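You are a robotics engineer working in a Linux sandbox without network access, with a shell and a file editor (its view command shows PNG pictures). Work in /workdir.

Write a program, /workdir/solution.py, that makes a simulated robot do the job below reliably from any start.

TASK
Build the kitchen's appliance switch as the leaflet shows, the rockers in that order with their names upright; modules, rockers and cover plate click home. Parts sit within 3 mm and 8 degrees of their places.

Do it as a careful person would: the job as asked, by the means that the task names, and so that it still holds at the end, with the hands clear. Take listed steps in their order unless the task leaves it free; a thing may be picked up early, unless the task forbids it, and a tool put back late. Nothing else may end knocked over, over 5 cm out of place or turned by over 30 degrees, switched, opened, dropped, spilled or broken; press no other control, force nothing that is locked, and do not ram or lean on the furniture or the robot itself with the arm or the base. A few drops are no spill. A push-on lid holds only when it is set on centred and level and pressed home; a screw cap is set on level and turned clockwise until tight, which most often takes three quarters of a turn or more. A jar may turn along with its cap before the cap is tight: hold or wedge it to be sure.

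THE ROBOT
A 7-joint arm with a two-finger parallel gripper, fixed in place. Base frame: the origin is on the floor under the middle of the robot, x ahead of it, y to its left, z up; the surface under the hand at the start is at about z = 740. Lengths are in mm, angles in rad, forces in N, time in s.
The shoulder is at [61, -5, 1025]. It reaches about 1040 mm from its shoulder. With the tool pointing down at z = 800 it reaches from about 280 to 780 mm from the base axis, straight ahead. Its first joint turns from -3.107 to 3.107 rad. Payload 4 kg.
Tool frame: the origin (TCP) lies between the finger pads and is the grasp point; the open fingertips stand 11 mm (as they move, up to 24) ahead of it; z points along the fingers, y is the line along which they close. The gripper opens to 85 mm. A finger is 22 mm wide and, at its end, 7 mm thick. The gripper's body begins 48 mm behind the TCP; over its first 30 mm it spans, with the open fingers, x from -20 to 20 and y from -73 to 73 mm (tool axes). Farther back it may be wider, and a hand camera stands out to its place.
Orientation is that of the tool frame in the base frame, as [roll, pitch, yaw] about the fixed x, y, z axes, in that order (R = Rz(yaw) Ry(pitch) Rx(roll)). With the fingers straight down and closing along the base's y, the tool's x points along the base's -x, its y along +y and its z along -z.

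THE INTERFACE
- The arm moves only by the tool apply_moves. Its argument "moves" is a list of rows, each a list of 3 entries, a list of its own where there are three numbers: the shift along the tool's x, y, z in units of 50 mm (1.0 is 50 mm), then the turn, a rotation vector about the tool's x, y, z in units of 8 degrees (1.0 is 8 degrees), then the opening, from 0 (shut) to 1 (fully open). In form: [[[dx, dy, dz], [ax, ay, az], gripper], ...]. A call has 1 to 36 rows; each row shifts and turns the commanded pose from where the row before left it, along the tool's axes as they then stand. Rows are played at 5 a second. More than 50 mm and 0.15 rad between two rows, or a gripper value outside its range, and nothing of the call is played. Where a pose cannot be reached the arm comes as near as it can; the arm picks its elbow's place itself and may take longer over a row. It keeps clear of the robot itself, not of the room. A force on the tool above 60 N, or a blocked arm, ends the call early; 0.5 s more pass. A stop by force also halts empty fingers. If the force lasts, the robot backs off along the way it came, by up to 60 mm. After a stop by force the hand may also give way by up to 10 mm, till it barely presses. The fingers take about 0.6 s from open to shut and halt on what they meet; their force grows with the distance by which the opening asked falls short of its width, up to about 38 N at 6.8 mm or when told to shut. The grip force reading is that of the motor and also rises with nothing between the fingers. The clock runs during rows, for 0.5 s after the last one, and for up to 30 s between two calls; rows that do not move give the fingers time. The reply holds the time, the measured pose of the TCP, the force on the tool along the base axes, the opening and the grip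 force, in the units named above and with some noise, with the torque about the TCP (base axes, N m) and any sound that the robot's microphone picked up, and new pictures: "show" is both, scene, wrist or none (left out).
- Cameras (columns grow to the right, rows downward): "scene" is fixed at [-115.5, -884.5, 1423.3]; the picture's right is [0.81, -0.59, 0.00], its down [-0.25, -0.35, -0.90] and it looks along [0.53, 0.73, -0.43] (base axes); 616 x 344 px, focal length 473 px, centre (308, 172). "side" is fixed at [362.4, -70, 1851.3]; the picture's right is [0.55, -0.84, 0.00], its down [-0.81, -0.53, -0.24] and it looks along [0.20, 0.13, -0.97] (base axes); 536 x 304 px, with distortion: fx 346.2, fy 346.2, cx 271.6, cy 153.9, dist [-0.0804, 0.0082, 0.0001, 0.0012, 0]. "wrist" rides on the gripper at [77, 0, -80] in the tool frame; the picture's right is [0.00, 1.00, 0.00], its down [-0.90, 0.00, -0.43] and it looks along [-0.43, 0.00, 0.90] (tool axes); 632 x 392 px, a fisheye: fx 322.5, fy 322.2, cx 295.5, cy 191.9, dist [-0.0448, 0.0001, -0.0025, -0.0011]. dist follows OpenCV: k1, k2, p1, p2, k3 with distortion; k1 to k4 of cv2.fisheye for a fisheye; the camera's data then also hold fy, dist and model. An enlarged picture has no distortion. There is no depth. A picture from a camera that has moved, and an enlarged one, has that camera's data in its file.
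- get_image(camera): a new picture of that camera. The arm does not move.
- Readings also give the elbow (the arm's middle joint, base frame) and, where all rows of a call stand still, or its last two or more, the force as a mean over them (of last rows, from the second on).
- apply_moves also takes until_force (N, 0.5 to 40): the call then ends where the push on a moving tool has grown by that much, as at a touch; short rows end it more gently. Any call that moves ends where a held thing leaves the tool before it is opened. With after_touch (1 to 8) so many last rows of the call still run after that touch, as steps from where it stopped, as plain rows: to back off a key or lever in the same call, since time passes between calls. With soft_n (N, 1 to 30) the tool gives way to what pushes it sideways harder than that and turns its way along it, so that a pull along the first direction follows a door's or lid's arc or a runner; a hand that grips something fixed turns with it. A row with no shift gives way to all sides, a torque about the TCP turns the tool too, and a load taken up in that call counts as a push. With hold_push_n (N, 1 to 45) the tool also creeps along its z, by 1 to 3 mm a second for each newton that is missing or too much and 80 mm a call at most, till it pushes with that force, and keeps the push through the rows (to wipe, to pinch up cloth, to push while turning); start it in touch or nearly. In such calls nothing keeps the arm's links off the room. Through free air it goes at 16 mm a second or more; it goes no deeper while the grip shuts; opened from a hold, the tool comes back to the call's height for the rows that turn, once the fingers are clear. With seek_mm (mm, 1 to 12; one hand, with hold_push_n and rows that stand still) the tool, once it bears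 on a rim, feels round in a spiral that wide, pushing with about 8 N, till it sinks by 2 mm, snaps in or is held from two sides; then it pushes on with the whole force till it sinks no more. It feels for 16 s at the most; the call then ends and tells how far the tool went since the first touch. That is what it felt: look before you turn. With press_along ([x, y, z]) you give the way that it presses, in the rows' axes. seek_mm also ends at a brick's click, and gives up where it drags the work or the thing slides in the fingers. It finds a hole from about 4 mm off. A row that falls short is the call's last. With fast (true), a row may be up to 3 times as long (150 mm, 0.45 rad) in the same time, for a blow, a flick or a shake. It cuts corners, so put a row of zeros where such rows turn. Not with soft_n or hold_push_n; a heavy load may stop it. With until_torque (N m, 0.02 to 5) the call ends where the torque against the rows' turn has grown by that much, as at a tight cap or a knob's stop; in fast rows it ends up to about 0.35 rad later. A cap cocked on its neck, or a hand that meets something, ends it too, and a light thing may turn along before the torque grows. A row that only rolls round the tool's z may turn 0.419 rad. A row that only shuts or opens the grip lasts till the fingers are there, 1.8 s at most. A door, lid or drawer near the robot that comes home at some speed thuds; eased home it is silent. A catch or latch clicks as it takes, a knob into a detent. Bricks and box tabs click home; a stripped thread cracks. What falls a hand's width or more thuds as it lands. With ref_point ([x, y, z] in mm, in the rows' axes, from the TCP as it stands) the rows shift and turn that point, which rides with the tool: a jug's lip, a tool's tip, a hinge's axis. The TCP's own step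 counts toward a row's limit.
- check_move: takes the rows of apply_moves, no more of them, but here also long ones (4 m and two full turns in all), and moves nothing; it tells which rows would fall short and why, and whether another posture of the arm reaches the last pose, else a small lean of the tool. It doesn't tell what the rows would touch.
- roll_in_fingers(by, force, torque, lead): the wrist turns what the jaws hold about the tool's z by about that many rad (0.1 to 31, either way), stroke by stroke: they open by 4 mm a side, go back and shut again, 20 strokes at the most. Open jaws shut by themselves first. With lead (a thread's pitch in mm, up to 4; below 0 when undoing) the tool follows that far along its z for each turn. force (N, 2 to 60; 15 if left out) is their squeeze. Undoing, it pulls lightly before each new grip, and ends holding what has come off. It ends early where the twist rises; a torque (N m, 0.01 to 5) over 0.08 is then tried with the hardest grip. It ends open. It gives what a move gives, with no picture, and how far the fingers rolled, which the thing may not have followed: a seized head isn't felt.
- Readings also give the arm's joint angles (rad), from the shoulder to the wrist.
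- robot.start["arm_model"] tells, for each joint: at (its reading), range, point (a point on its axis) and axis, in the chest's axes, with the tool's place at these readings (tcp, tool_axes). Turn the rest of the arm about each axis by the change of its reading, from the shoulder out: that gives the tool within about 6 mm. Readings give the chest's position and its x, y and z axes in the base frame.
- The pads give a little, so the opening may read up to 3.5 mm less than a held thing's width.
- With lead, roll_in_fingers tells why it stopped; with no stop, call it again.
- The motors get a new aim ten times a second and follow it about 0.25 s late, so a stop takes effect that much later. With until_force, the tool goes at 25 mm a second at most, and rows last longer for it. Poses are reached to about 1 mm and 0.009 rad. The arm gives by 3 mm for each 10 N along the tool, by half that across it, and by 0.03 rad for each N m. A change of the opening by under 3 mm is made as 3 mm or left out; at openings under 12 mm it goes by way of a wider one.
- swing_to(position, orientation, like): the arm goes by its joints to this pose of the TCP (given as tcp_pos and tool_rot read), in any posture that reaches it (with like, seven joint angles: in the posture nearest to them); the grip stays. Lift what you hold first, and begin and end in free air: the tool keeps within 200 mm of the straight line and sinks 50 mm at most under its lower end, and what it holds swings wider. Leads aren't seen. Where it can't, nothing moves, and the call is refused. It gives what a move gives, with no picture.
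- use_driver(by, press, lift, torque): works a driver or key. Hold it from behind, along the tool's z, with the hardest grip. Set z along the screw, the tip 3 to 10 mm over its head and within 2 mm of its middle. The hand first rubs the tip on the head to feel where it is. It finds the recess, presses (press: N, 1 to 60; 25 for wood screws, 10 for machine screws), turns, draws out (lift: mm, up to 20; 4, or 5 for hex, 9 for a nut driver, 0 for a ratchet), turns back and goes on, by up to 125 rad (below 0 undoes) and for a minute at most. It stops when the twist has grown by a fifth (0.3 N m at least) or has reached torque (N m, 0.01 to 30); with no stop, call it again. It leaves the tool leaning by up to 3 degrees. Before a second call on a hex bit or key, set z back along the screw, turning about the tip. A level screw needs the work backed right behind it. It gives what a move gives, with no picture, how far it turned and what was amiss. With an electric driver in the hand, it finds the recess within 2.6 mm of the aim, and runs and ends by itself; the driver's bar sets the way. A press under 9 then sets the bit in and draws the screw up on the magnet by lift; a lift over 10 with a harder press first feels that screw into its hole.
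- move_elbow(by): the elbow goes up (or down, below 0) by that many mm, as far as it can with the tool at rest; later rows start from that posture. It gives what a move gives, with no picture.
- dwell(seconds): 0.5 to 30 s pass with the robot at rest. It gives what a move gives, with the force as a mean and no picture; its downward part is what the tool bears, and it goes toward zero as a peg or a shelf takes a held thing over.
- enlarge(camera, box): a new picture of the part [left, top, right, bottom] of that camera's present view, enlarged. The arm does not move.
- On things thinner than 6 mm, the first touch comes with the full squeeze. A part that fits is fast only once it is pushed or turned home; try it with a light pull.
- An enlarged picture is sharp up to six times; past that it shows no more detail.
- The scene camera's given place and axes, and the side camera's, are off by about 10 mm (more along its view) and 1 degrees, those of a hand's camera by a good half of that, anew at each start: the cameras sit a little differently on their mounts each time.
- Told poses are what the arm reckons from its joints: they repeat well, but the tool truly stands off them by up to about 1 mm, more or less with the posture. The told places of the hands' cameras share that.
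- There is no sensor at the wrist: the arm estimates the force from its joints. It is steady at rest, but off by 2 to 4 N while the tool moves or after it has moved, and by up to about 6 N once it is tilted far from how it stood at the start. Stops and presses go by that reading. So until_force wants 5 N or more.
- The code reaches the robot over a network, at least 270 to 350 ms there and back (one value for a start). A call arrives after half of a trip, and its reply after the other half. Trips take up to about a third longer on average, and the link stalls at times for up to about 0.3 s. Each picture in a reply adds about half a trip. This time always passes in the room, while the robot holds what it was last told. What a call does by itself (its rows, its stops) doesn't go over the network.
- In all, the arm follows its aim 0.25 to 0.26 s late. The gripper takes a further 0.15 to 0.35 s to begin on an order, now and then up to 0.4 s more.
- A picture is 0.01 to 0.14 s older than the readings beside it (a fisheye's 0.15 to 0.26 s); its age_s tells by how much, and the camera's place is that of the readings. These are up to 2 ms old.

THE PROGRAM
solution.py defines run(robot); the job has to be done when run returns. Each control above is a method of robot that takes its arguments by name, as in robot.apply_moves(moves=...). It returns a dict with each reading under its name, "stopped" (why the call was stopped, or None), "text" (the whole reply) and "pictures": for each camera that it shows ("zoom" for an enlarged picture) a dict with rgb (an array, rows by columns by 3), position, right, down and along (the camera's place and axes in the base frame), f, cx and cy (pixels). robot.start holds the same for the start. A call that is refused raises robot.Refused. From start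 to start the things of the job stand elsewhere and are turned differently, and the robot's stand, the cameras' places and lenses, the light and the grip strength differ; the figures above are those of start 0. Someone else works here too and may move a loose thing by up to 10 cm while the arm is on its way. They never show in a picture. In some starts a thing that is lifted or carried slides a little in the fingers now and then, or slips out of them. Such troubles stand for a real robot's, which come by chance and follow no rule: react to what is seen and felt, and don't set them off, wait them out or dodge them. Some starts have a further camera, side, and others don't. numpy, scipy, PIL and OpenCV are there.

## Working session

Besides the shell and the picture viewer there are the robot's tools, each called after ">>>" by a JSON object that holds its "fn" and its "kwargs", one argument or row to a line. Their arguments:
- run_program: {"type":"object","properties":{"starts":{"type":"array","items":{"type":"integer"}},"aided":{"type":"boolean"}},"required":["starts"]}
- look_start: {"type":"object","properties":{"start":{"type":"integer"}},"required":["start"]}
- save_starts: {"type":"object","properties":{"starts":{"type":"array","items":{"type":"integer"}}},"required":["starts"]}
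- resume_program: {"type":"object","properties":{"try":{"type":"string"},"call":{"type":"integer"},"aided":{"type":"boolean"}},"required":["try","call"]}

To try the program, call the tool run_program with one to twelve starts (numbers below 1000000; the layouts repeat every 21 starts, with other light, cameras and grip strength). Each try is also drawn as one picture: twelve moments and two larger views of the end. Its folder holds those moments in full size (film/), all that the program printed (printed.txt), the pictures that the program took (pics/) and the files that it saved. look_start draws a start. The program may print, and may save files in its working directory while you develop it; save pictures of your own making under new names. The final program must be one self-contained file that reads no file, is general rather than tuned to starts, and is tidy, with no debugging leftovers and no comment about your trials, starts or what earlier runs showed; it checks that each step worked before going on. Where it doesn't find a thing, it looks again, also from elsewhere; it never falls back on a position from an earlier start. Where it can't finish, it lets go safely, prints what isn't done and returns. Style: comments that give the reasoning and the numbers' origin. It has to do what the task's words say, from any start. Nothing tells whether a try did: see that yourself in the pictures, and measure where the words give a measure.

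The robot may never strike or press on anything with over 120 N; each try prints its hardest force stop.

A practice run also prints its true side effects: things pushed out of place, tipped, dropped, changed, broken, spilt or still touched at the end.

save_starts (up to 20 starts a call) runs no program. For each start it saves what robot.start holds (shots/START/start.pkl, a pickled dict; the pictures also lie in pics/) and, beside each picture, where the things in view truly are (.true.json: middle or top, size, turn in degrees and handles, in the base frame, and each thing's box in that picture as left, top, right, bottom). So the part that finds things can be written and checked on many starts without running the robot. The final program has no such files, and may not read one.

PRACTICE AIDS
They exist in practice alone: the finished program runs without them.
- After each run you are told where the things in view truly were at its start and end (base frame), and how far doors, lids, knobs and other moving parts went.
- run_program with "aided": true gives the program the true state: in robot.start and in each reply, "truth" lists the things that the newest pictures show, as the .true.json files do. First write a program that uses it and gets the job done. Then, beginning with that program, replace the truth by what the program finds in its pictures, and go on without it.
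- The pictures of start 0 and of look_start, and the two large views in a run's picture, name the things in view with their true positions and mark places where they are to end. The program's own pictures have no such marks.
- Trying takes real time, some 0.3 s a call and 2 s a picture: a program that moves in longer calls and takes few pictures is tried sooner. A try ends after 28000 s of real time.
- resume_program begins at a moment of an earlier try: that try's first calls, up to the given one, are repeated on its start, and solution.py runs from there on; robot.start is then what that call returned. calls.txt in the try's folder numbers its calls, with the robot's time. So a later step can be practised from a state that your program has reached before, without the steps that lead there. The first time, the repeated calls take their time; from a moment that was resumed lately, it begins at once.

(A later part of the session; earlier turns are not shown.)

```bash
cd /workdir && cat dev/src/50_bench.py
```

```text
# ---------------------------------------------------------------- the bench

PARTS = (FRAME, MODULE, ROCKER, COVER)
HUES = {"red": 0, "orange": 26, "yellow": 50, "green": 130, "blue": 218}    # in degrees
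CELL = 10
CELLS = np.stack(np.meshgrid(*2 * [np.arange(-1200, 1201, CELL)]), -1)      # a map of all within reach


def colour_gaps(rgb):
    """How far the hue of these colours is from each of the rockers' hues, in degrees."""
    hues = cv2.cvtColor(np.float32(rgb).reshape(1, -1, 3), cv2.COLOR_RGB2HSV)[0, :, :1]
    return np.abs(wrap((hues - list(HUES.values())) * DEG)) / DEG


def label(view, shape, place):
    """The name of a part that this view shows: rockers are told apart by their colour."""
    if shape is not ROCKER:
        return shape.name
    colours = sample(view.rgb, view.project(carry(place, shape.middle + square(4, 1))))
    return list(HUES)[colour_gaps(np.median(colours, 0)).argmin()] + " rocker"


def apart(shape, a, b):
    """How far the shape's corners are from each other in two poses, on average."""
    return length(carry(a, shape.corners) - carry(b, shape.corners)).mean()


def grow(mask, pixels):
    return cv2.dilate(mask.astype(np.uint8), np.ones((2 * pixels + 1,) * 2, np.uint8)) > 0


class Bench:
    """What the hand camera has found out about the bench and the things on it."""

    def __init__(self, robot, arm):
        self.robot, self.arm = robot, arm
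        self.things = []
        self.held = self.hold = None    # the thing in the fingers, and its pose on the tool
        self.lacking = None         # the shape of a part that has got lost and need not lie flat
        self.level = 740.0          # the bench's top, roughly; a touch measures it later
        self.doubt = 8.0            # how far a height may be off, the camera's mount included
        self.mount = np.eye(4)      # the camera's true pose, from its told one
        self.bare = np.zeros(CELLS.shape[:2], bool)
        self.lens = View(robot.start["pictures"]["wrist"], self.mount, arm.tool, arm.gap)
        self.seat = inverse(arm.tool) @ self.lens.told      # the camera's told pose on the tool

    def named(self, name):
        return [thing for thing in self.things if thing.name == name]

    def learn(self, thing):
        """Note a thing, in place of an earlier sighting of it."""
        self.things = [other for other in self.things if other.name != thing.name
                       or (thing.shape is MODULE and length(other.middle - thing.middle) > 15)] + [thing]

    def forget(self, thing):
        self.things = [other for other in self.things if other is not thing]

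    def resting(self, rest, point, yaw):
        return shift(point[0], point[1], self.level) @ turn(yaw * Z) @ rest

    # ---- room to move

    def room(self, gap, part=None, hold=None):
        """A function that tells how far the hand, or else the arm's links, stay from everything.

        The part is no obstacle; with a hold, it rides on the tool.
        """
        spheres = hand_spheres(gap)
        if hold is not None:
            spheres = np.vstack([spheres, np.insert(carry(hold, part.shape.points[::5]), 3, 0, 1)])

        def measure(tools, skeletons):
            if tools is None:
                centres, radii = Chain.spheres(skeletons), 60     # links of 46 mm radius, and a margin
            else:
                centres = spheres[:, :3] @ tools[:, :3, :3].transpose(0, 2, 1) + tools[:, None, :3, 3]
                radii = spheres[:, 3]
            # A hand that nears the top does so on purpose, so the top needs no margin for the fingers.
            gaps = [centres[..., 2] - self.level + 2]
            if tools is not None and not self.named("leaflet"):
                gaps[0] = gaps[0] - 300         # until it is found, the leaflet may stand anywhere
            gaps += [thing.distance(centres) - (4 if thing.shape is LEAFLET else 0)
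                     for thing in self.things if thing is not part]
            return (np.min(gaps, 0) - radii).min(1)
        return measure

    def possible(self, tools, room, margin=1.5, slack=0.0):
        """For each of these tool poses: whether the arm reaches it and nothing is in the way."""
        good = room(tools, None) > margin
        if good.any():
            _, skeletons, met = self.arm.chain.solve(tools[good], slack)
            good[good] = met & (room(None, skeletons) > 0)
        return good

    def free_map(self, part):
        """For each cell: how far it is from the bench's edge and from all but this part."""
        free = self.bare.copy()
        points = np.insert(CELLS[free], 2, self.level + 5, 1)
        free[free] = np.min([thing.distance(points) for thing in self.things if thing is not part], 0) > 0
        return np.float32(CELL * ndimage.distance_transform_edt(free))

    # ---- looking

    def view(self, picture):
        view = View(picture, self.mount, self.arm.tool, self.arm.gap)
        # A picture's pose is a newer reading of the tool's than the last move's.
        self.arm.tool = view.told @ inverse(self.seat)
        if self.held:
            self.held.place = self.arm.tool @ self.hold
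        return view

    def zoom(self, points, subject=None):
        """An enlarged picture round these points; what is near and not under the subject may hide it."""
        self.lens.camera = self.arm.tool @ self.seat @ self.mount
        pixels = self.lens.project(points)
        # Enlarging sharpens up to six times.
        half = np.clip(0.5 * np.ptp(pixels, axis=0).max() + 10, self.lens.size[0] / 12, self.lens.size[1] / 2 - 1)
        centre = np.clip((pixels.min(0) + pixels.max(0)) / 2, half, self.lens.size - half - 1)
        reply = self.robot.enlarge(camera="wrist", box=np.r_[centre - half, centre + half].astype(int).tolist())
        view = self.view(reply["pictures"]["zoom"])
        floor = np.vstack(subject.solids)[:, 2].min() + 3 if subject else self.level
        view.screens += [corners for thing in self.things if thing is not subject for corners in thing.solids
                         if corners[:, 2].max() > floor
                         and length(thing.middle - view.eye) < length(points.mean(0) - view.eye) + 250]
        return view

    def scan(self, shapes=PARTS):
        """Take a picture, forget the parts that are gone, and take a close look at what is new."""
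        view = self.view(self.robot.get_image(camera="wrist")["pictures"]["wrist"])
        ground = np.insert(CELLS, 2, self.level, -1).astype(float)
        green = view.holds(ground) & (sample(view.foreign, view.project(ground)) < -0.5)
        labels, count = ndimage.label(green)
        if count:
            self.bare |= labels == np.bincount(labels[green]).argmax()
        for thing in [thing for thing in self.things if thing.loose]:
            view.screens = view.fingers + [c for other in self.things if other is not thing for c in other.solids]
            points = carry(thing.place, thing.shape.points)
            if view.shows(points).mean() > 0.8 and np.mean(sample(view.foreign, view.project(points)) > 0) < 0.1:
                self.forget(thing)
        if self.bare.sum() > 100:
            self.examine(view, shapes)
        return view

    def examine(self, view, shapes):
        """Find the blots on the bench's top that no known thing explains, and recognise them."""
        top = np.zeros(self.bare.shape, np.uint8)
        cv2.fillConvexPoly(top, cv2.convexHull(np.argwhere(self.bare.T).astype(np.int32)), 1)
        # Parts are 8 to 40 mm high, so their outlines lie about 10 mm over the top.
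        ground = view.ground(view.pixels, self.level + 10)
        on_top = sample(cv2.erode(top, None), (ground[..., :2] - CELLS[0, 0]) / CELL) > 0
        unseen = ~(on_top & view.holds(ground)) | grow(view.paint(view.fingers), 2 + int(self.doubt))
        new = ndimage.binary_closing(view.foreign > 0, iterations=2) & ~unseen
        for _ in range(20):
            known = grow(view.paint([corners for thing in self.things for corners in thing.solids]), 4)
            blots = ndimage.binary_opening(new & ~known)
            labels, _ = ndimage.label(blots)
            # What is cut off by the fingers or the bench's edge is left for another view.
            blots &= ~np.isin(labels, labels[grow(unseen, 1)])
            if not blots.any():
                return
            blot = labels == np.bincount(labels[blots]).argmax()
            centre, sides, _ = cv2.minAreaRect(np.float32(ground[blot][:, :2]))
            fitting = [shape for shape in shapes if 0.55 < max(sides) / (2 * shape.radius) < 1.5 and min(sides) > 12]
            thing = self.recognise(fitting, centre) if fitting else None
            if thing is None and MODULE in shapes and 45 < max(sides) < 260 and min(sides) > 20:
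                # Small parts that lie close together make one blot; begin with its thickest spot.
                thickest = ground.reshape(-1, 3)[ndimage.distance_transform_edt(blot).argmax()]
                thing = self.recognise((MODULE, ROCKER), thickest)
            if thing is None:
                new &= ~blot
            else:
                new &= ~grow(view.paint(thing.solids), 4)
                self.learn(thing)

    def recognise(self, shapes, point):
        """The thing of one of these shapes that lies near this point, in whatever way, or None."""
        radius = max(shape.radius for shape in shapes)
        view = self.zoom(np.r_[point[:2], self.level + 10] + ring(radius, radius, 0) * 1.1)
        found = []
        for shape in shapes:
            step = shape.step
            yaws = np.arange(0, 2 * np.pi, 1.5 * step / shape.radius)
            places = [self.resting(rest, point, yaw) for rest in shape.rests for yaw in yaws]
            for guess in distinct(view.search(shape, places, square(5 * step, step), step, True), 10, 0.3):
                place, share, _ = view.fit(shape, guess, flat_spread(self.doubt), reach=1.5 * step)
                # A part is seldom on its back, and the frame looks much the same that way.
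                score = share + view.contrast(shape, place)[0] + view.marked(shape, place) - 0.2 * (place[2, 2] < -0.9)
                found.append((score, share, shape, place))
        score, share, shape, place = max(found, key=lambda entry: entry[0])
        if self.lacking in shapes and share < 0.75:
            part = self.tilted(view, self.lacking, np.r_[point[:2], self.level + 15], max(0.58, share + 0.08))
            if part:
                return part
        if score < 1.0 or share < 0.58 or view.shows(carry(place, shape.points)).mean() < 0.7:
            return None
        return Thing(shape, place, label(view, shape, place))

    def tilted(self, view, shape, point, least):
        """The part of this shape that lies near the point at any tilt, if more than `least` of its edges fit."""
        place, share = view.search_all_round(shape, point)
        points = carry(place, shape.points)
        if (share < least or view.contrast(shape, place)[0] < 0.3 or view.shows(points).mean() < 0.7
                or points[:, 2].min() < self.level - 10):
            return None
        return Thing(shape, place, label(view, shape, place), fallen=True)

    def find_fallen(self, shape, earlier, now):
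        """Look for a part of this shape where two views from one pose differ."""
        height = self.level + 40        # half way up what has been built
        changes = now.changes(earlier, height)
        blots = ndimage.binary_opening(ndimage.binary_closing(changes > 0, iterations=4), iterations=3)
        others = [corners for thing in self.things if thing.loose for corners in thing.solids]
        labels, _ = ndimage.label(blots & ~grow(now.paint(now.fingers + others), 4))
        sizes = np.bincount(labels.ravel())[1:]
        for index in np.argsort(-sizes)[:3]:
            centre, sides, _ = cv2.minAreaRect(np.float32(now.ground(now.pixels[labels == index + 1], height)[:, :2]))
            if max(sides) > 0.6 * shape.radius:
                point = np.r_[centre, height]
                view = self.zoom(point + ring(shape.radius, shape.radius, 0) * 1.5)
                view.screens, view.foreign = view.fingers, view.borrow(now, changes, height)
                part = self.tilted(view, shape, point, 0.55)
                if part:
                    return self.learn(part)

    def close_view(self, thing, margin, instead=None):
        corners = carry(thing.place, thing.shape.corners)
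        return self.zoom(corners + unit(corners - thing.middle) * margin, instead or thing)

    def track(self, thing, spread=None, axes=np.eye(3), reach=8.0, angle=0.2, instead=None):
        """Measure anew a thing that may have slid and turned in the plane of the first two axes.

        Gives the view that showed it, or None.
        """
        shape, middle = thing.shape, thing.middle
        view = self.close_view(thing, reach + 2, instead)
        spread = spread or (ANY_WAY if thing.fallen else flat_spread(self.doubt))
        fits = []
        for step in min(shape.step, reach / 2) * np.array([1, 0.5]):
            angles = np.linspace(-angle, angle, 2 * int(angle * shape.radius / step / 1.5) + 3)
            places = [shift(middle) @ turn(axes[:, 2] * a) @ shift(-middle) @ thing.place for a in angles]
            found = view.search(shape, places, square(reach, step, axes[:, 0], axes[:, 1]), step, False)
            guesses = [place for _, place in (found[:8] if fits else found[:4] + [(0, thing.place)])]
            fits += [view.fit(shape, guess, spread, axes, 1.5 * step) for guess in guesses]
            # A point on an edge speaks for a pose and one off all edges against it; a far pose needs more proof.
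            merits = [(share - 0.4) * count - 0.7 * apart(shape, place, thing.place) for place, share, count in fits]
            place, share, _ = fits[np.argmax(merits)]
            if share > 0.7:     # otherwise the search is made again, twice as finely
                break
        if share < 0.55:        # a right fit has 0.7 or more of its points on edges, a wrong one about 0.35
            return None
        thing.place = place
        return view

    def calibrate(self, sightings, level=None):
        """Find the camera's true mount from (told camera pose, box in camera) pairs: the box stands still.

        The box's height and the camera's height on the tool trade against each other
        unless a touch has given the bench's level.
        """
        box = self.named("box")[0]

        def placed(x):
            return self.resting(BOX.rests[0] @ shift(0, 0, x[8]), x[6:8], x[9])

        def misfit(x):
            # The mount is off by about 6 mm and 0.6 degrees, a told pose by under 1 mm.
            terms = [x[:6] / np.repeat([6, 0.01], 3), [(self.level + x[8] - (level or self.level)) / (0.1 if level else 8)]]
            for told, seen in sightings:
                spread = np.repeat([0.3 + length(seen[:3, 3]) / 1000, 0.002], 3)
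                terms.append(difference(placed(x), told @ nudge(x[:6]) @ seen) / spread)
            return np.concatenate(terms)

        x = least_squares(misfit, np.r_[np.zeros(6), box.middle[:2], 0, heading(box.place[:, 0])],
                          loss="soft_l1", x_scale="jac").x
        box.place, self.mount = placed(x), nudge(x[:6])
        self.level += x[8]

    def find_leaflet(self, view):
        """Look for the sheet's lower edge: paper above it, bench before it and at its ends.

        It faces the reader, as the board's arrow does, and may stand anywhere round the box.
        """
        box = self.named("box")[0]
        view.screens = view.fingers + box.solids
        across = np.linspace(-195, 195, 14)
        paper = carry(SHEET, [[x, y, 0] for x in across for y in (20, 70)])
        front = np.array([[x, -14, 0] for x in across])
        ends = [np.array([[x * side, y, 0] for x in (226, 240) for y in (30, 60)]) for side in (-1, 1)]
        offsets, best, guess = square(480, 12), 0, None
        for yaw in heading(box.place[:, 0]) + np.arange(-24, 25, 3) * DEG:
            place = self.resting(np.eye(4), box.middle, yaw)

            def foreign(points):
                return sample(view.clear_foreign, view.project(carry(place, points) + offsets[:, None])).mean(1)

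            # From aside the sheet hides the bench at its far end; there, look past its edge.
            signs = [foreign(paper), -foreign(front)] + [-np.minimum(foreign(end), foreign(carry(SHEET, end)))
                                                         for end in ends]
            scores = np.min(signs, 0) + np.mean(signs, 0)
            if scores.max() > best:
                best, guess = scores.max(), shift(offsets[scores.argmax()]) @ place
        guesses = [self.resting(np.eye(4), old.place[:, 3], heading(old.place[:, 0])) for old in self.named("leaflet")]
        guesses += [guess] if best > 1.2 else []
        # The printed borders run 5 mm inside the sheet's edges, so begin from either side of them.
        fits = [view.fit(LEAFLET, guess @ shift(offset), flat_spread(self.doubt, 0.003), reach=14)
                for guess in guesses for offset in square(12, 12)]
        if fits:
            place, share, count = max(fits, key=lambda fit: (fit[1] - 0.5) * fit[2])
            if share > 0.75 and count > 55:
                self.learn(Thing(LEAFLET, place))

    def read_order(self):
        """The rockers' colours from left to right in the leaflet's view from above, or None."""
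        page = self.named("leaflet")[0].place @ SHEET
        row = PANEL + np.outer(np.arange(-2, 3), [PANEL_PITCH, 0, 0])
        view = self.zoom(carry(page, PANEL + ring(90, 60, 0)), self.named("leaflet")[0])
        if not view.shows(carry(page, row)).all():
            return None
        patches = row[:, None] + square(0.25 * PANEL_PITCH, 0.25 * PANEL_PITCH)
        best, order = 0, None
        for offset in square(14, 1):
            colours = sample(view.rgb, view.project(carry(page, patches + offset)))
            vivid = 1 - colours.min(-1) / (colours.max(-1) + 1)
            match = (vivid[..., None] * np.exp(-(colour_gaps(colours).reshape(5, -1, 5) / 20) ** 2)).mean(1)
            places, hues = linear_sum_assignment(-match)
            if match[places, hues].min() > best:
                best, order = match[places, hues].min(), [list(HUES)[hue] for hue in hues]
        return order if best > 0.15 else None
```

```bash
cd /workdir && sed -n 1,270p dev/src/70_job.py
```

```text
# ---------------------------------------------------------------- the job

# How far over its seat a part first meets its guides. In them it stays up to
# 2.7 mm high until it is pressed; on top of them it would stay 5 mm high or more.
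ENTRY = {FRAME: 7.5, MODULE: 27.0, ROCKER: 5.0, COVER: 11.0}
PROUD = 4.0
MODULE_SEAT, ROCKER_SEAT = 8.5, 16.5        # over the box's top
HALF_TURN = turn(np.pi * Z)
LIFT = 25.0     # of a part over the bench, before it is carried off
EMPTY = 8.0     # a gap under this holds nothing: no part is thinner than 12 mm where it is held


class Job:
    def __init__(self, robot):
        self.robot, self.arm = robot, Arm(robot)
        self.bench, self.chain = Bench(robot, self.arm), self.arm.chain
        self.box = None         # with all that is mounted on it
        self.anchor = None      # the box's pose as calibrated; it is screwed to the bench
        self.seats = {}         # for a part's name, the poses on the box that it may end in
        self.grasp = self.origin = None     # how the held part was taken, and where it lay
        self.post = self.earlier = None     # a tool pose high over the box, and the view from it before this step
        self.tried = []         # grasps (tool poses) and parking places that were used for the present step

    # ---- getting about

    def travel(self, goal, opening=None):
        arm, bench = self.arm, self.bench
        room = bench.room(max(arm.gap, opening or 0), bench.held, bench.hold)
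        path = arm.route(arm.joints, arm.aim, goal, room)
        if path is None:
            raise Trouble("there is no free way there")
        arm.follow(path, opening)
        arm.lift_elbow()

    def look_at(self, point, distance, twists=(0, 90, -90), gap=0):
        """Bring the camera this far from the point; whether it got there.

        Shut fingers hide the least, open ones leave the middle of the picture free.
        """
        bearing, room = heading(point - self.chain.hub), self.bench.room(gap)
        for twist in twists:
            # With the camera outward, a lean of 25 degrees lets it look straight down.
            for lean in (25, 12, 40, 0, 55) if twist == 0 else (0, 12, 25, -12):
                tool = self.chain.from_polar([0, bearing, 0, 0, -lean * DEG, twist * DEG])[0]
                tool[:3, 3] += point - carry(tool @ self.bench.seat, [0, -0.05 * distance, distance])
                if self.bench.possible(tool[None], room, 20)[0]:
                    try:
                        self.travel(tool, gap)
                        return True
                    except Trouble:
                        continue
        return False

    def lookouts(self, near=None):
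        """Go from one high view to the next, the nearest to that point first; each covers about 600 x 1200 mm."""
        fans = [[(680, 0), (680, 45), (680, -45)],
                [(r, side * b) for r, b in ((370, 20), (370, 70), (530, 25), (850, 22), (700, 80)) for side in (1, -1)]]
        for fan in fans:
            points = [self.chain.hub + [r * np.cos(b * DEG), r * np.sin(b * DEG), self.bench.level] for r, b in fan]
            while points:
                here = self.arm.tool[:3, 3] if near is None else near
                point = points.pop(int(np.argmin(length(np.array(points) - here))))
                if self.look_at(point, 490):
                    yield

    # ---- getting to know the bench

    def find_box_and_leaflet(self):
        bench = self.bench
        for _ in self.lookouts(self.chain.hub + [680, 0, 0]):
            view = bench.scan([BOX])
            if bench.named("box"):
                break
        else:
            raise Trouble("the box is nowhere to be seen")
        self.box = bench.named("box")[0]
        bench.find_leaflet(view)
        for x, y, twist in itertools.product((0, 150, -150), (170, 320), (0, 90, -90)):
            if bench.named("leaflet"):
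                return
            if self.look_at(carry(self.box.place, [x, y, -52]), 490, (twist,)):
                bench.find_leaflet(bench.scan([]))
        raise Trouble("the leaflet is nowhere to be seen")

    def calibrate(self):
        """See the box from several sides to find the camera's mount, and touch it for its height."""
        bench, sightings = self.bench, []
        twist = self.chain.twists(self.box.place[None] @ DOWN)[0] / DEG
        twists = sorted([twist, twist - np.copysign(180, twist)], key=lambda t: abs(t - self.arm.joints[6] / DEG))
        for distance, twist in ((270, twists[0]), (330, 0), (270, twists[1]), (300, 45), (300, -45)):
            if len(sightings) < 3 and self.look_at(self.box.middle, distance, (twist,)):
                seen = Thing(BOX, self.box.place)
                view = bench.track(seen, flat_spread(10, 0.03), reach=20, angle=0.06, instead=self.box)
                if view:
                    sightings.append((view.told, inverse(view.camera) @ seen.place))
        if len(sightings) < 3:
            raise Trouble("the box could not be measured")
        bench.calibrate(sightings)
        # With 45 mm between them, the fingertips come down on the box's two long walls.
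        tool = self.over(self.box.place, 45)
        self.travel(shift(0, 0, 20) @ tool, 45)
        if not self.arm.feel(shift(0, 0, -15) @ tool, 6, 10):
            raise Trouble("the box is not where it was seen")
        level = carry(self.arm.tool, fingertip(self.arm.gap) * Z)[2] - BOX.rests[0][2, 3]
        self.arm.rise(40)
        bench.calibrate(sightings, level)
        bench.doubt, self.anchor = 1.0, self.box.place

    def over(self, place, gap):
        """The handier tool pose that has the fingertips at this place, closing along its y."""
        tools = np.array([place @ side @ DOWN @ shift(0, 0, -fingertip(gap)) for side in (np.eye(4), HALF_TURN)])
        twists = self.chain.twists(tools)
        return tools[np.argmin(np.abs(twists - self.arm.joints[6]) + 9 * (np.abs(twists) > 2.5))]

    def read_leaflet(self):
        for distance, twist in itertools.product((400, 490), (0, 90, -90)):
            leaflet = self.bench.named("leaflet")[0]
            if self.look_at(carry(leaflet.place, [40, -40, 0]), distance, (twist,)):
                self.bench.find_leaflet(self.bench.scan([]))
                order = self.bench.read_order()
                if order:
                    return order
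        raise Trouble("the leaflet could not be read")

    def loose(self, name):
        return [thing for thing in self.bench.named(name) if thing.loose]

    def survey(self, enough, near=None):
        """Look over the bench until `enough` holds."""
        for _ in self.lookouts(near):
            self.bench.scan()
            if enough():
                return

    def overview(self):
        """See the box and what is round it, each time from the same pose."""
        if self.post is not None:
            self.travel(self.post, 85)
        elif self.look_at(self.anchor[:3, 3], 360, gap=85):
            self.post = self.arm.aim
        else:
            raise Trouble("the box cannot be seen from above")
        self.bench.scan()
        return self.bench.zoom(self.anchor[:3, 3] + ring(200, 200, 0))

    def search(self, name, shape, count):
        """Of this name there should be so many loose parts. One that is lacking may have fallen on the work."""
        near, bench = self.arm.tool[:3, 3], self.bench
        bench.lacking = shape
        now = self.overview() if len(self.loose(name)) < count else None
        if len(self.loose(name)) < count:
            bench.find_fallen(shape, self.earlier, now)
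        if not self.loose(name):
            self.survey(lambda: self.loose(name), near)
        bench.lacking = None
        # From afar the height of a fallen part is known to a few mm only.
        for part in self.loose(name):
            if part.fallen and self.look_at(part.middle, 130 + shape.radius, (90, -90, 0), 85):
                if not bench.track(part, reach=12):
                    bench.forget(part)

    # ---- planning

    def repeats(self, poses, within):
        """How often each of these poses has been tried: what did not help once, seldom does a second time."""
        return sum((length(poses[:, :3, 3] - old[:3, 3]) < within) & (length(poses[:, :3, :3] - old[:3, :3]).max(1) < 0.1)
                   for old in self.tried)

    def takeable(self, part, candidates):
        """Those grasps that can be made where the part lies, the best first."""
        found = []
        for opening in {grasp.opening for grasp in candidates}:
            group = [grasp for grasp in candidates if grasp.opening == opening]
            tools = np.array([column(part.place @ grasp.tool) for grasp in group])
            good = self.bench.possible(tools.reshape(-1, 4, 4), self.bench.room(opening)).reshape(len(group), -1)
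            twists = np.abs(self.chain.twists(tools[:, 0]))
            costs = np.array([grasp.cost for grasp in group]) + 0.15 * twists + self.repeats(tools[:, 0], 8)
            found += [(cost, grasp) for grasp, fine, cost in zip(group, good.all(1), costs) if fine]
        return [grasp for _, grasp in sorted(found, key=lambda entry: entry[0])]

    def seatings(self, part):
        """The (grasp, seat) pairs that take an upright part straight to a seat, the best first."""
        if part.up[2] < 0.95:
            return []
        pairs = list(itertools.product(self.takeable(part, seating_grasps(part.shape)), self.seats[part.name]))
        if not pairs:
            return []
        picks = np.array([part.place @ grasp.tool for grasp, _ in pairs])
        twists = self.chain.twists(picks)
        hovers = np.array([self.anchor @ shift(0, 0, self.headroom(part, seat)) @ seat @ grasp.tool
                           for grasp, seat in pairs])
        good = self.bench.possible(hovers, self.bench.room(pairs[0][0].opening, part))
        turns = np.abs(self.chain.twists(hovers) - twists) + np.abs(twists - self.arm.joints[6])
        costs = np.array([grasp.cost for grasp, _ in pairs]) + 0.1 * turns + self.repeats(picks, 8)
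        return [pairs[i] for i in np.argsort(costs) if good[i]]

    def headroom(self, part, seat):
        """How far over its seat a part is clear of all that is built so far."""
        return self.box.shape.corners[:, 2].max() - carry(seat, part.shape.corners)[:, 2].min() + 12

    def ready(self, part, place):
        """Whether a part that lay at this place could be taken to its seat, or else be stood up."""
        place, part.place = part.place, place
        result = self.seatings(part) if part.up[2] > 0.95 else self.takeable(part, grasps(part.shape, part.up, Z))
        part.place = place
        return bool(result)

    def parking(self, part, hold, opening, rest, joints, start):
        """A free place where a part so held can be set down in this rest, if possible ready for more; or None."""
        bench = self.bench
        free = bench.free_map(part)
        radii = length(CELLS - self.chain.hub[:2])
        spots = CELLS[::4, ::4][((free > 45) & (radii > 380) & (radii < 700))[::4, ::4]]
        if not len(spots):
            return None
        # Short ways are best, and at 520 mm out the hand can lean most ways.
        costs = (length(spots - part.middle[:2]) + length(spots - self.box.middle[:2])
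                 + 2 * np.abs(length(spots - self.chain.hub[:2]) - 520)) / 500
        goals = np.array([bench.resting(rest, spot, yaw) for spot in spots for yaw in np.arange(0, 360, 20) * DEG])
        outline = part.shape.points[::8] @ goals[:, :2, :3].transpose(0, 2, 1) + goals[:, None, :2, 3]
        space = sample(free, (outline - CELLS[0, 0]) / CELL).min(1)
        tools = goals @ inverse(hold)
        costs = (np.repeat(costs, 18) + 0.3 * np.abs(self.chain.twists(tools) - joints[6])
                 - np.minimum(space, 70) / 50 + self.repeats(goals, 90))
        order = np.argsort(costs)[space[np.argsort(costs)] > 28]
        room, laden = bench.room(opening, part), bench.room(opening, part, hold)
        batches = (order[first:first + 60] for first in range(0, len(order), 60))
        candidates = (i for batch in batches for i in batch[bench.possible(tools[batch], room, 1)][:3])
        makeshift = None
        for i in itertools.islice(candidates, 24):
            ready = self.ready(part, goals[i])
            if ((ready or makeshift is None) and bench.possible(column(tools[i]), room, 1).all()
                    and self.arm.route(joints, start, shift(0, 0, LIFT) @ tools[i], laden)):
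                if ready:
                    return goals[i]
                makeshift = goals[i]
        return makeshift

    def relocation(self, part):
        """A grasp and a rest that bring the part nearer to being seated: upright if that can be, or None."""
        arm, makeshift = self.arm, None
        rests = sorted(part.shape.rests, key=lambda rest: -round(rest[2, 2]) - 0.5 * (rest[2, :3] @ part.up))
        options = [(rest, (0,)) for rest in rests if rest[2, 2] > (0.9 if part.up[2] > 0.95 else -0.9)]
        # A tilted part is taken as if it lay on a sloping bench, on either of the sides that it lies between.
        ups = [rest[2, :3] for rest in rests if rest[2, :3] @ part.up > 0.5]
        for rest, skews in options + [(part.rest, (0,)), (part.rest, SKEWS)]:
            candidates = [grasp for up in ups for grasp in grasps(part.shape, up, rest[2, :3], skews=skews)]
            for grasp in self.takeable(part, candidates)[:6]:
                tool = part.place @ grasp.tool
                if arm.route(arm.joints, arm.aim, shift(0, 0, HOVER) @ tool, self.bench.room(grasp.opening)):
                    lifted = shift(0, 0, LIFT) @ tool
                    joints = self.chain.solve(lifted[None])[0][0]
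                    goal = self.parking(part, inverse(grasp.tool), grasp.opening, rest, joints, lifted)
                    if goal is not None and self.ready(part, goal):
                        return grasp, rest
                    if goal is not None:
                        makeshift = makeshift or (grasp, rest)
                        break
        return makeshift

    # ---- handling

    def take(self, part, grasp):
        arm, bench = self.arm, self.bench
        self.tried.append(part.place @ grasp.tool)
        self.travel(shift(0, 0, HOVER) @ part.place @ grasp.tool, grasp.opening)
        # Someone may have moved the part, or a neighbour, while the arm was on its way.
        bench.scan()
        view = bench.track(part) if part in bench.things else None
        if not view or label(view, part.shape, part.place) != part.name or view.marked(part.shape, part.place) < 0:
```

```bash
cd /workdir && sed -n 270,520p dev/src/70_job.py; cat dev/harness.py dev/x_drop.py
```

```text
        if not view or label(view, part.shape, part.place) != part.name or view.marked(part.shape, part.place) < 0:
            bench.forget(part)
            raise Trouble(f"the {part.name} is no longer where it was")
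        tool = part.place @ grasp.tool
        if not bench.possible(column(tool), bench.room(grasp.opening), 0.5, SLACK).all():
            raise Trouble(f"the {part.name} must be taken another way")
        arm.follow(line(arm.aim, shift(0, 0, HOVER - 10) @ tool) + [shift(0, 0, HOVER - 15) @ tool])
        if arm.feel(tool) and arm.tool[2, 3] > tool[2, 3] + 2.5:
            raise Trouble(f"the fingers met something over the {part.name}")
        arm.grip(0)
        if not (EMPTY < arm.gap < grasp.opening - 3 if grasp.skew else abs(arm.gap - grasp.width + 0.5) < 3):
            arm.grip(grasp.opening)
            raise Trouble(f"the fingers did not close on the {part.name}")
        bench.held, bench.hold = part, inverse(grasp.tool)
        self.grasp, self.origin, part.fallen = grasp, part.place, False
        arm.rise(LIFT)

    def regard(self):
        """Measure how the part sits in the fingers, for it can slide and turn between the pads; whether it was seen."""
        arm, bench = self.arm, self.bench
        part = bench.held
        part.place = arm.tool @ bench.hold
        if arm.gap < EMPTY:
            raise Trouble(f"the {part.name} slipped out")
        if self.grasp.skew or not bench.track(part, flat_spread(0.5, 0.015), arm.tool[:3, [2, 0, 1]], 7, 0.4):
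            return False
        bench.hold = inverse(arm.tool) @ part.place
        return True

    def let_go(self, height):
        arm, bench = self.arm, self.bench
        bench.held.place = arm.tool @ bench.hold
        bench.held = bench.hold = None
        arm.grip(self.grasp.opening)
        arm.rise(height)

    def park(self, rest):
        """Set the held part down on a free spot, or else where it came from."""
        arm, bench = self.arm, self.bench
        part = bench.held
        self.regard()
        goal = self.parking(part, bench.hold, self.grasp.opening, rest, arm.joints, arm.aim)
        if goal is None:
            goal = self.origin
        self.tried.append(goal)
        self.travel(shift(0, 0, LIFT) @ goal @ inverse(bench.hold))
        self.regard()
        tool = goal @ inverse(bench.hold)
        arm.go(shift(0, 0, 12) @ tool)
        arm.feel(shift(0, 0, -2) @ tool, 6, 15)
        self.let_go(HOVER)
        part.place = goal
        if not bench.track(part, angle=0.2 + abs(self.grasp.skew)):
            bench.forget(part)
            bench.scan()

    def fetch(self, name, shape, count):
        """Take a part of this name from above, after setting it upright within reach; gives its seat."""
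        for _ in range(6):
            self.search(name, shape, count)
            parts = sorted(self.loose(name), key=lambda part: (not part.fallen, -round(part.up[2]),
                                                               length(part.middle - self.box.middle)))
            if not parts:
                raise Trouble(f"no {name} can be found")
            # If none can be taken, another part that lies close to one is put aside.
            others = [other for part in parts for other in self.bench.things
                      if other.loose and other.name != name and other.distance(part.middle[None])[0] < part.shape.radius + 60]
            for part in parts + others:
                pairs = self.seatings(part) if part.name == name else []
                if pairs:
                    self.take(part, pairs[0][0])
                    return pairs[0][1]
                plan = self.relocation(part)
                if plan:
                    self.take(part, plan[0])
                    self.park(plan[1])
                    break
            else:
                for part in parts:
                    self.bench.forget(part)
                raise Trouble(f"no {name} can be reached")
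        raise Trouble(f"the {name} will not stand where it can be taken")

    def locate_box(self):
        """The arm stands up to 1 mm off its told pose; from here the box seems moved by that. Gives the view."""
        self.box.place = self.anchor
        view = self.bench.close_view(self.box, 2)
        place, share, _ = view.fit(self.box.shape, self.anchor, [1, 1, 0.5, 0.003, 0.003, 0.005], reach=2.5)
        if share > 0.5 and apart(BOX, place, self.anchor) < 3:
            self.box.place = place
        return view

    def set_in(self, seat):
        """Lower the held part onto its seat and let go."""
        arm, bench = self.arm, self.bench
        part = bench.held
        headroom, entry = self.headroom(part, seat), ENTRY[part.shape]

        def tool(height):
            return shift(0, 0, height) @ self.box.place @ seat @ inverse(bench.hold)

        self.travel(tool(headroom))
        for _ in range(3):
            # Part and box are measured from one pose, so the errors of arm and camera cancel.
            if not self.regard():
                raise Trouble(f"the {part.name} cannot be made out in the fingers")
            if tip_corners(inverse(bench.hold), arm.gap)[:, 2].min() < -0.5 or bench.hold[2, 2] > -0.95:
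                raise Trouble(f"the {part.name} has slid too far in the fingers")
            self.locate_box()
            arm.go(tool(headroom - 2))
            if not arm.feel(tool(entry + 6)):
                # Friction keeps the tool about 1 mm off its aim, the same way all through a descent.
                offset = nudge(difference(arm.tool, arm.aim) * [1, 1, 0, 0.5, 0.5, 0.5])
                above, below = tool(entry + 3) @ offset, tool(-3) @ offset
                arm.play(line(arm.aim, above, 3) + line(above, below, 3), until_force=8)
            height = arm.tool[2, 3] - tool(0)[2, 3]
            if arm.gap > EMPTY and (arm.snapped or height < PROUD):
                return self.let_go(22)
            arm.rise(headroom - height)
        raise Trouble(f"the {part.name} does not go in")

    def press(self, part, seat):
        """Press the part with the fingertips, harder step by step, until it snaps."""
        arm = self.arm
        # On the cover the tips bear on the two rails beside its window.
        gap = 42 if part.shape is COVER else 0
        top = seat @ shift(0, 0, part.shape.corners[:, 2].max())
        tool = self.over(self.box.place @ top, gap)
        arm.follow(line(arm.aim, shift(0, 0, 10) @ tool), gap)
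        arm.feel(shift(0, 0, -4) @ tool, 6, 10)

        def proud():
            return carry(arm.tool, fingertip(arm.gap) * Z)[2] - (self.anchor @ top)[2, 3]

        # Higher than this it is caught on something, and force would not help.
        if proud() < PROUD:
            for force in (18, 27, 36, 45):
                if not arm.snapped:
                    arm.play([arm.aim] * 8, hold_push_n=force)
            if not arm.snapped:
                # The reading may be 4 N too high; the arm gives by 3 mm for each further 10 N.
                arm.play([shift(0, 0, -3) @ arm.aim] * 3)
        home = arm.snapped or abs(proud()) < 0.6
        arm.rise(70)
        if not home:
            raise Trouble(f"the {part.name} did not click home")

    def inspect(self, part):
        """The frame gives no click, so see that it lies flat on its pins."""
        self.arm.rise(35)
        self.locate_box()
        seat = part.place
        if not self.bench.track(part, flat_spread(3, 0.03), reach=5, angle=0.05) or apart(part.shape, part.place, seat) > 2:
            raise Trouble(f"the {part.name} does not lie on its pins")

    def mount(self, name, shape, count=1):
        """Bring one of so many parts of this name to its seat; whatever goes wrong, look and begin again."""
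        self.tried, self.earlier = [], None
        for _ in range(12):
            try:
                self.earlier = self.earlier or self.overview()
                seat = self.fetch(name, shape, count)
                part, self.arm.snapped = self.bench.held, False
                self.set_in(seat)
                part.place = self.box.place @ seat
                if part.shape is FRAME:
                    self.inspect(part)
                elif not self.arm.snapped:
                    self.press(part, seat)
                self.bench.forget(part)
                self.box.shape = self.box.shape.joined(part.shape, seat)
                return
            except Trouble as trouble:
                print(f"Trying again: {trouble}.")
                self.recover()
        raise Trouble(f"the {name} could not be mounted")

    def recover(self):
        """Get the fingers empty and the arm into a posture from which it can go on, and look round."""
        arm, bench = self.arm, self.bench
        if arm.aim[2, 3] < bench.level + 160:
            arm.rise(30 if bench.held else HOVER)
        if bench.held and arm.gap < EMPTY:
            bench.forget(bench.held)
            bench.lacking, bench.held, bench.hold = bench.held.shape, None, None
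        elif bench.held:
            try:
                self.park(bench.held.rest)
            except Trouble:
                self.put_down()
        if self.chain.excess(arm.joints).max() > SLACK:
            arm.unwind(bench.level + 380)
        bench.scan()

    def put_down(self):
        """The last resort: lower what is held until it bears on something, and let go."""
        arm = self.arm
        if self.bench.held:
            arm.feel(shift(0, 0, self.bench.level - arm.aim[2, 3]) @ arm.aim)
            self.bench.forget(self.bench.held)
            self.let_go(HOVER)

    def check(self, order):
        """Look at the finished switch; the names of the parts that are not as they should be."""
        if not any(self.look_at(self.box.middle, distance) for distance in (250, 350, 490)):
            return ["the last check"]
        view, wrong = self.locate_box(), []
        for name in [f"{colour} rocker" for colour in order]:
            seat = self.box.place @ self.seats[name][0]
            if label(view, ROCKER, seat) != name or view.marked(ROCKER, seat) < 0:
                wrong.append(name)
        place, share, _ = view.fit(COVER, self.box.place, flat_spread(1), reach=2)
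        return wrong + ["cover"] * bool(share < 0.4 or apart(COVER, place, self.box.place) > 3)

    def build(self, undone):
        """Do the leaflet's steps in their order, and strike each from the list as it is done."""
        self.find_box_and_leaflet()
        self.calibrate()
        order = self.read_leaflet()
        self.seats = {"frame": [np.eye(4), HALF_TURN], "cover": [np.eye(4), HALF_TURN],
                      "module": [shift(0, 0, MODULE_SEAT)],
                      **{f"{colour} rocker": [shift(x, 0, ROCKER_SEAT)] for x, colour in zip(WINDOWS, order)}}
        self.survey(lambda: sum(thing.loose for thing in self.bench.things) >= 12)
        self.mount("frame", FRAME)
        undone.remove("frame")
        for done, x in enumerate(WINDOWS):
            self.seats["module"] = [shift(x, 0, MODULE_SEAT) @ side for side in (np.eye(4), HALF_TURN)]
            self.mount("module", MODULE, 5 - done)
        undone.remove("modules")
        for colour in order:
            self.mount(f"{colour} rocker", ROCKER)
        undone.remove("rockers")
        self.mount("cover", COVER)
        undone[:] = self.check(order)


def run(robot):
    job, undone = Job(robot), ["frame", "modules", "rockers", "cover"]
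    try:
        job.build(undone)
    except Trouble as trouble:
        print(f"Giving up: {trouble}.")
        with suppress(Trouble):
            job.put_down()
            job.arm.rise(HOVER)
    print(f"Not done: {', '.join(undone)}." if undone else "The switch is built.")


# ======== dev harness (never in the final file)
import pickle, time as _time, traceback, builtins
LOG=[];TXT=open('dev.txt','w');CALL=[0];NOW=[0.0]
def say(*a):
    TXT.write(f'[{CALL[0]:3d} {NOW[0]:6.1f}] '+' '.join(str(x) for x in a)+'\n');TXT.flush()
def r1(a,n=1): return np.round(np.asarray(a,float),n).tolist()
def p6(M): return r1(M[:3,3])+r1(Rotation.from_matrix(M[:3,:3]).as_euler('xyz',degrees=True))
def print(*a):
    say('PRINT',*a);builtins.print(f'[{CALL[0]} {NOW[0]:.0f}s]',*a)
class Proxy:
    def __init__(s,robot): s.r=robot;s.start=robot.start;s.Refused=robot.Refused
    def __getattr__(s,name):
        def f(**k):
            CALL[0]+=1;r=getattr(s.r,name)(**k);NOW[0]=r.get('time_s',NOW[0])
            if 'tcp_pos' in r:
                o={a:b for a,b in k.items() if a!='moves'}
                say('   ',name,len(k.get('moves',[])),o or '','tcp',r['tcp_pos'],'F',r['ft_force'],'gap',r['finger_gap'],r['finger_force'],r.get('heard',''),r['stopped'] or '','q',r1(r['joint angles'],2) if len(k.get('moves',[]))>6 else '')
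            LOG.append(('call',CALL[0],name,k,{a:b for a,b in r.items() if a!='pictures'}))
            return r
        return f
BUILT=[];_joined=Shape.joined
def joined(s,part,offset): BUILT.append((part.name,offset));return _joined(s,part,offset)
Shape.joined=joined
def world(b): return dict(things=[(t.shape.name,t.name,t.place.copy(),t.loose) for t in b.things],built=list(BUILT),level=b.level,mount=b.mount.copy(),doubt=b.doubt,lacking=b.lacking and b.lacking.name,gap=b.arm.gap,tool=b.arm.tool.copy(),held=b.things.index(b.held) if b.held in b.things else None,hold=b.hold)
def hook(cls,name,after):
    f=getattr(cls,name)
    def g(self,*a,**k):
        pre=world(self) if cls is Bench else None
        if cls is Bench and name=='track': pre['guess']=a[0].place.copy();pre['fallen']=a[0].fallen;pre['index']=[i for i,t in enumerate(self.things) if t is k.get('instead',a[0])]
        t=_time.process_time()
        if cls is Job and name in('take','park','set_in','press','mount','survey','recover','put_down'): say('>',name,[getattr(x,'name',x) for x in a if isinstance(x,(str,Thing))])
        r=f(self,*a,**k);after(self,a,k,r,pre,round(_time.process_time()-t,2));return r
    setattr(cls,name,g)
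FITS=[]
_fit=View.fit
def fit(self,*a,**k):
    r=_fit(self,*a,**k);FITS.append(r);return r
View.fit=fit
def share_of(place): 
    s=[round(f[1],2) for f in FITS if f[0] is place] or [round(max(f[1] for f in FITS),2) if FITS else None];FITS.clear();return s[0]
def a_rec(b,a,k,r,pre,t):
    say('recognise',[s.name for s in a[0]],r1(a[1],0),'->',r and r.name,r and p6(r.place),share_of(r and r.place),t)
    LOG.append(('recognise',CALL[0],pre,[s.name for s in a[0]],a[1],r and (r.shape.name,r.name,r.place)))
def a_track(b,a,k,r,pre,t):
    d=difference(pre['guess'],a[0].place)
    say('track',a[0].name,bool(r),'moved',r1(d[:3],2),r1(d[3:]/DEG),share_of(a[0].place),t)
    LOG.append(('track',CALL[0],pre,a[0].shape.name,a[1:],{x:y for x,y in k.items() if x!='instead'},a[0].place.copy() if r else None))
hook(Bench,'recognise',a_rec);hook(Bench,'track',a_track)
hook(Bench,'scan',lambda b,a,k,r,pre,t:(say('scan',len(pre['things']),'->',len(b.things),t),LOG.append(('scan',CALL[0],pre,world(b)))))
hook(Bench,'calibrate',lambda b,a,k,r,pre,t:say('calibrate',r1(difference(np.eye(4),b.mount)*[1,1,1,1e3,1e3,1e3]),'level',round(b.level,2),p6(b.named('box')[0].place),[r1(difference(b.named('box')[0].place,x@b.mount@y)*[1,1,1,1e3,1e3,1e3]) for x,y in a[0]]))
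hook(Bench,'find_leaflet',lambda b,a,k,r,pre,t:say('leaflet',[p6(x.place) for x in b.named('leaflet')],share_of(None),t))
hook(Bench,'read_order',lambda b,a,k,r,pre,t:say('order',r,t))
for n in ('take','park','set_in','press','mount','survey','recover','put_down'): hook(Job,n,lambda *a:None)
hook(Job,'relocation',lambda j,a,k,r,pre,t:say('relocation',a[0].name,r and ('cost',round(r[0].cost,2),'w',r[0].width,'lean',round(np.degrees(np.arccos(-(a[0].place@r[0].tool)[2,2])))),t))
hook(Job,'locate_box',lambda j,a,k,r,pre,t:(say('locate',r1(difference(j.anchor,FITS[-1][0])*[1,1,1,1e3,1e3,1e3]),round(FITS[-1][1],2),FITS[-1][2],t),LOG.append(('locate',CALL[0],world(j.bench),j.anchor)),FITS.clear()))
JOB=[]
_init=Job.__init__
def init(self,robot): _init(self,robot);JOB.append(self)
Job.__init__=init
_run=run
def run(robot):
    try: (globals().get('dev_run') or _run)(Proxy(robot))
    except KeyboardInterrupt: print("stopped")
    except Exception: print(traceback.format_exc()[-350:])
    finally:
        b=JOB[0].bench
        pickle.dump(dict(log=LOG,world=world(b),bare=b.bare,start={a:b for a,b in robot.start.items() if a!='pictures'},lens={a:b for a,b in robot.start['pictures']['wrist'].items() if a!='rgb'}),open('log.pkl','wb'))
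        builtins.print('calls',CALL[0],'t',NOW[0],'cpu',round(_time.process_time()))
hook(Bench,'tilted',lambda b,a,k,r,pre,t:say('tilted',a[1].name,r1(a[2],0),r and p6(r.place),share_of(r and r.place),t))
hook(Bench,'find_fallen',lambda b,a,k,r,pre,t:(say('fallen',len(b.things)-len(pre['things'])),LOG.append(('fallen',CALL[0],pre,a[0].name,a[1].call,a[2].call))))
_view=Bench.view
def view(s,p): v=_view(s,p);v.call=CALL[0];return v
Bench.view=view

# dev: open the fingers once for each part, near or over the box
RNG=np.random.default_rng(1);DROPPED=set();_set_in=Job.set_in
def set_in(self,seat):
    key=len(BUILT);part=self.bench.held
    if key not in DROPPED:
        DROPPED.add(key)
        rng=np.random.default_rng(key+int(abs(self.robot.start['joint angles'][0]*1e4+self.anchor[0,3]*100)))
        off=shift(rng.uniform(-90,90),rng.uniform(-32,32),self.headroom(part,seat)+5)@turn(rng.uniform(-.5,.5)*Z)
        try: self.travel(self.box.place@off@shift(0,0,seat[2,3])@pose(seat[:3,:3])@inverse(self.bench.hold))
        except Trouble: self.travel(self.box.place@shift(0,0,self.headroom(part,seat))@seat@inverse(self.bench.hold))
        self.arm.grip(self.grasp.opening);self.arm.rise(40);self.arm.grip(0)
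        say('DROP',part.name,r1(off[:3,3]))
        raise Trouble('test drop of '+part.name)
    return _set_in(self,seat)
Job.set_in=set_in
_rng=builtins.range
_mount=Job.mount
def mount(self,*a):
    n=[0];rec=self.recover
    def r():
        n[0]+=1
        if n[0]>3: raise KeyboardInterrupt from None
        rec()
    self.recover=r
    try: _mount(self,*a)
    finally: del self.recover
Job.mount=mount
```

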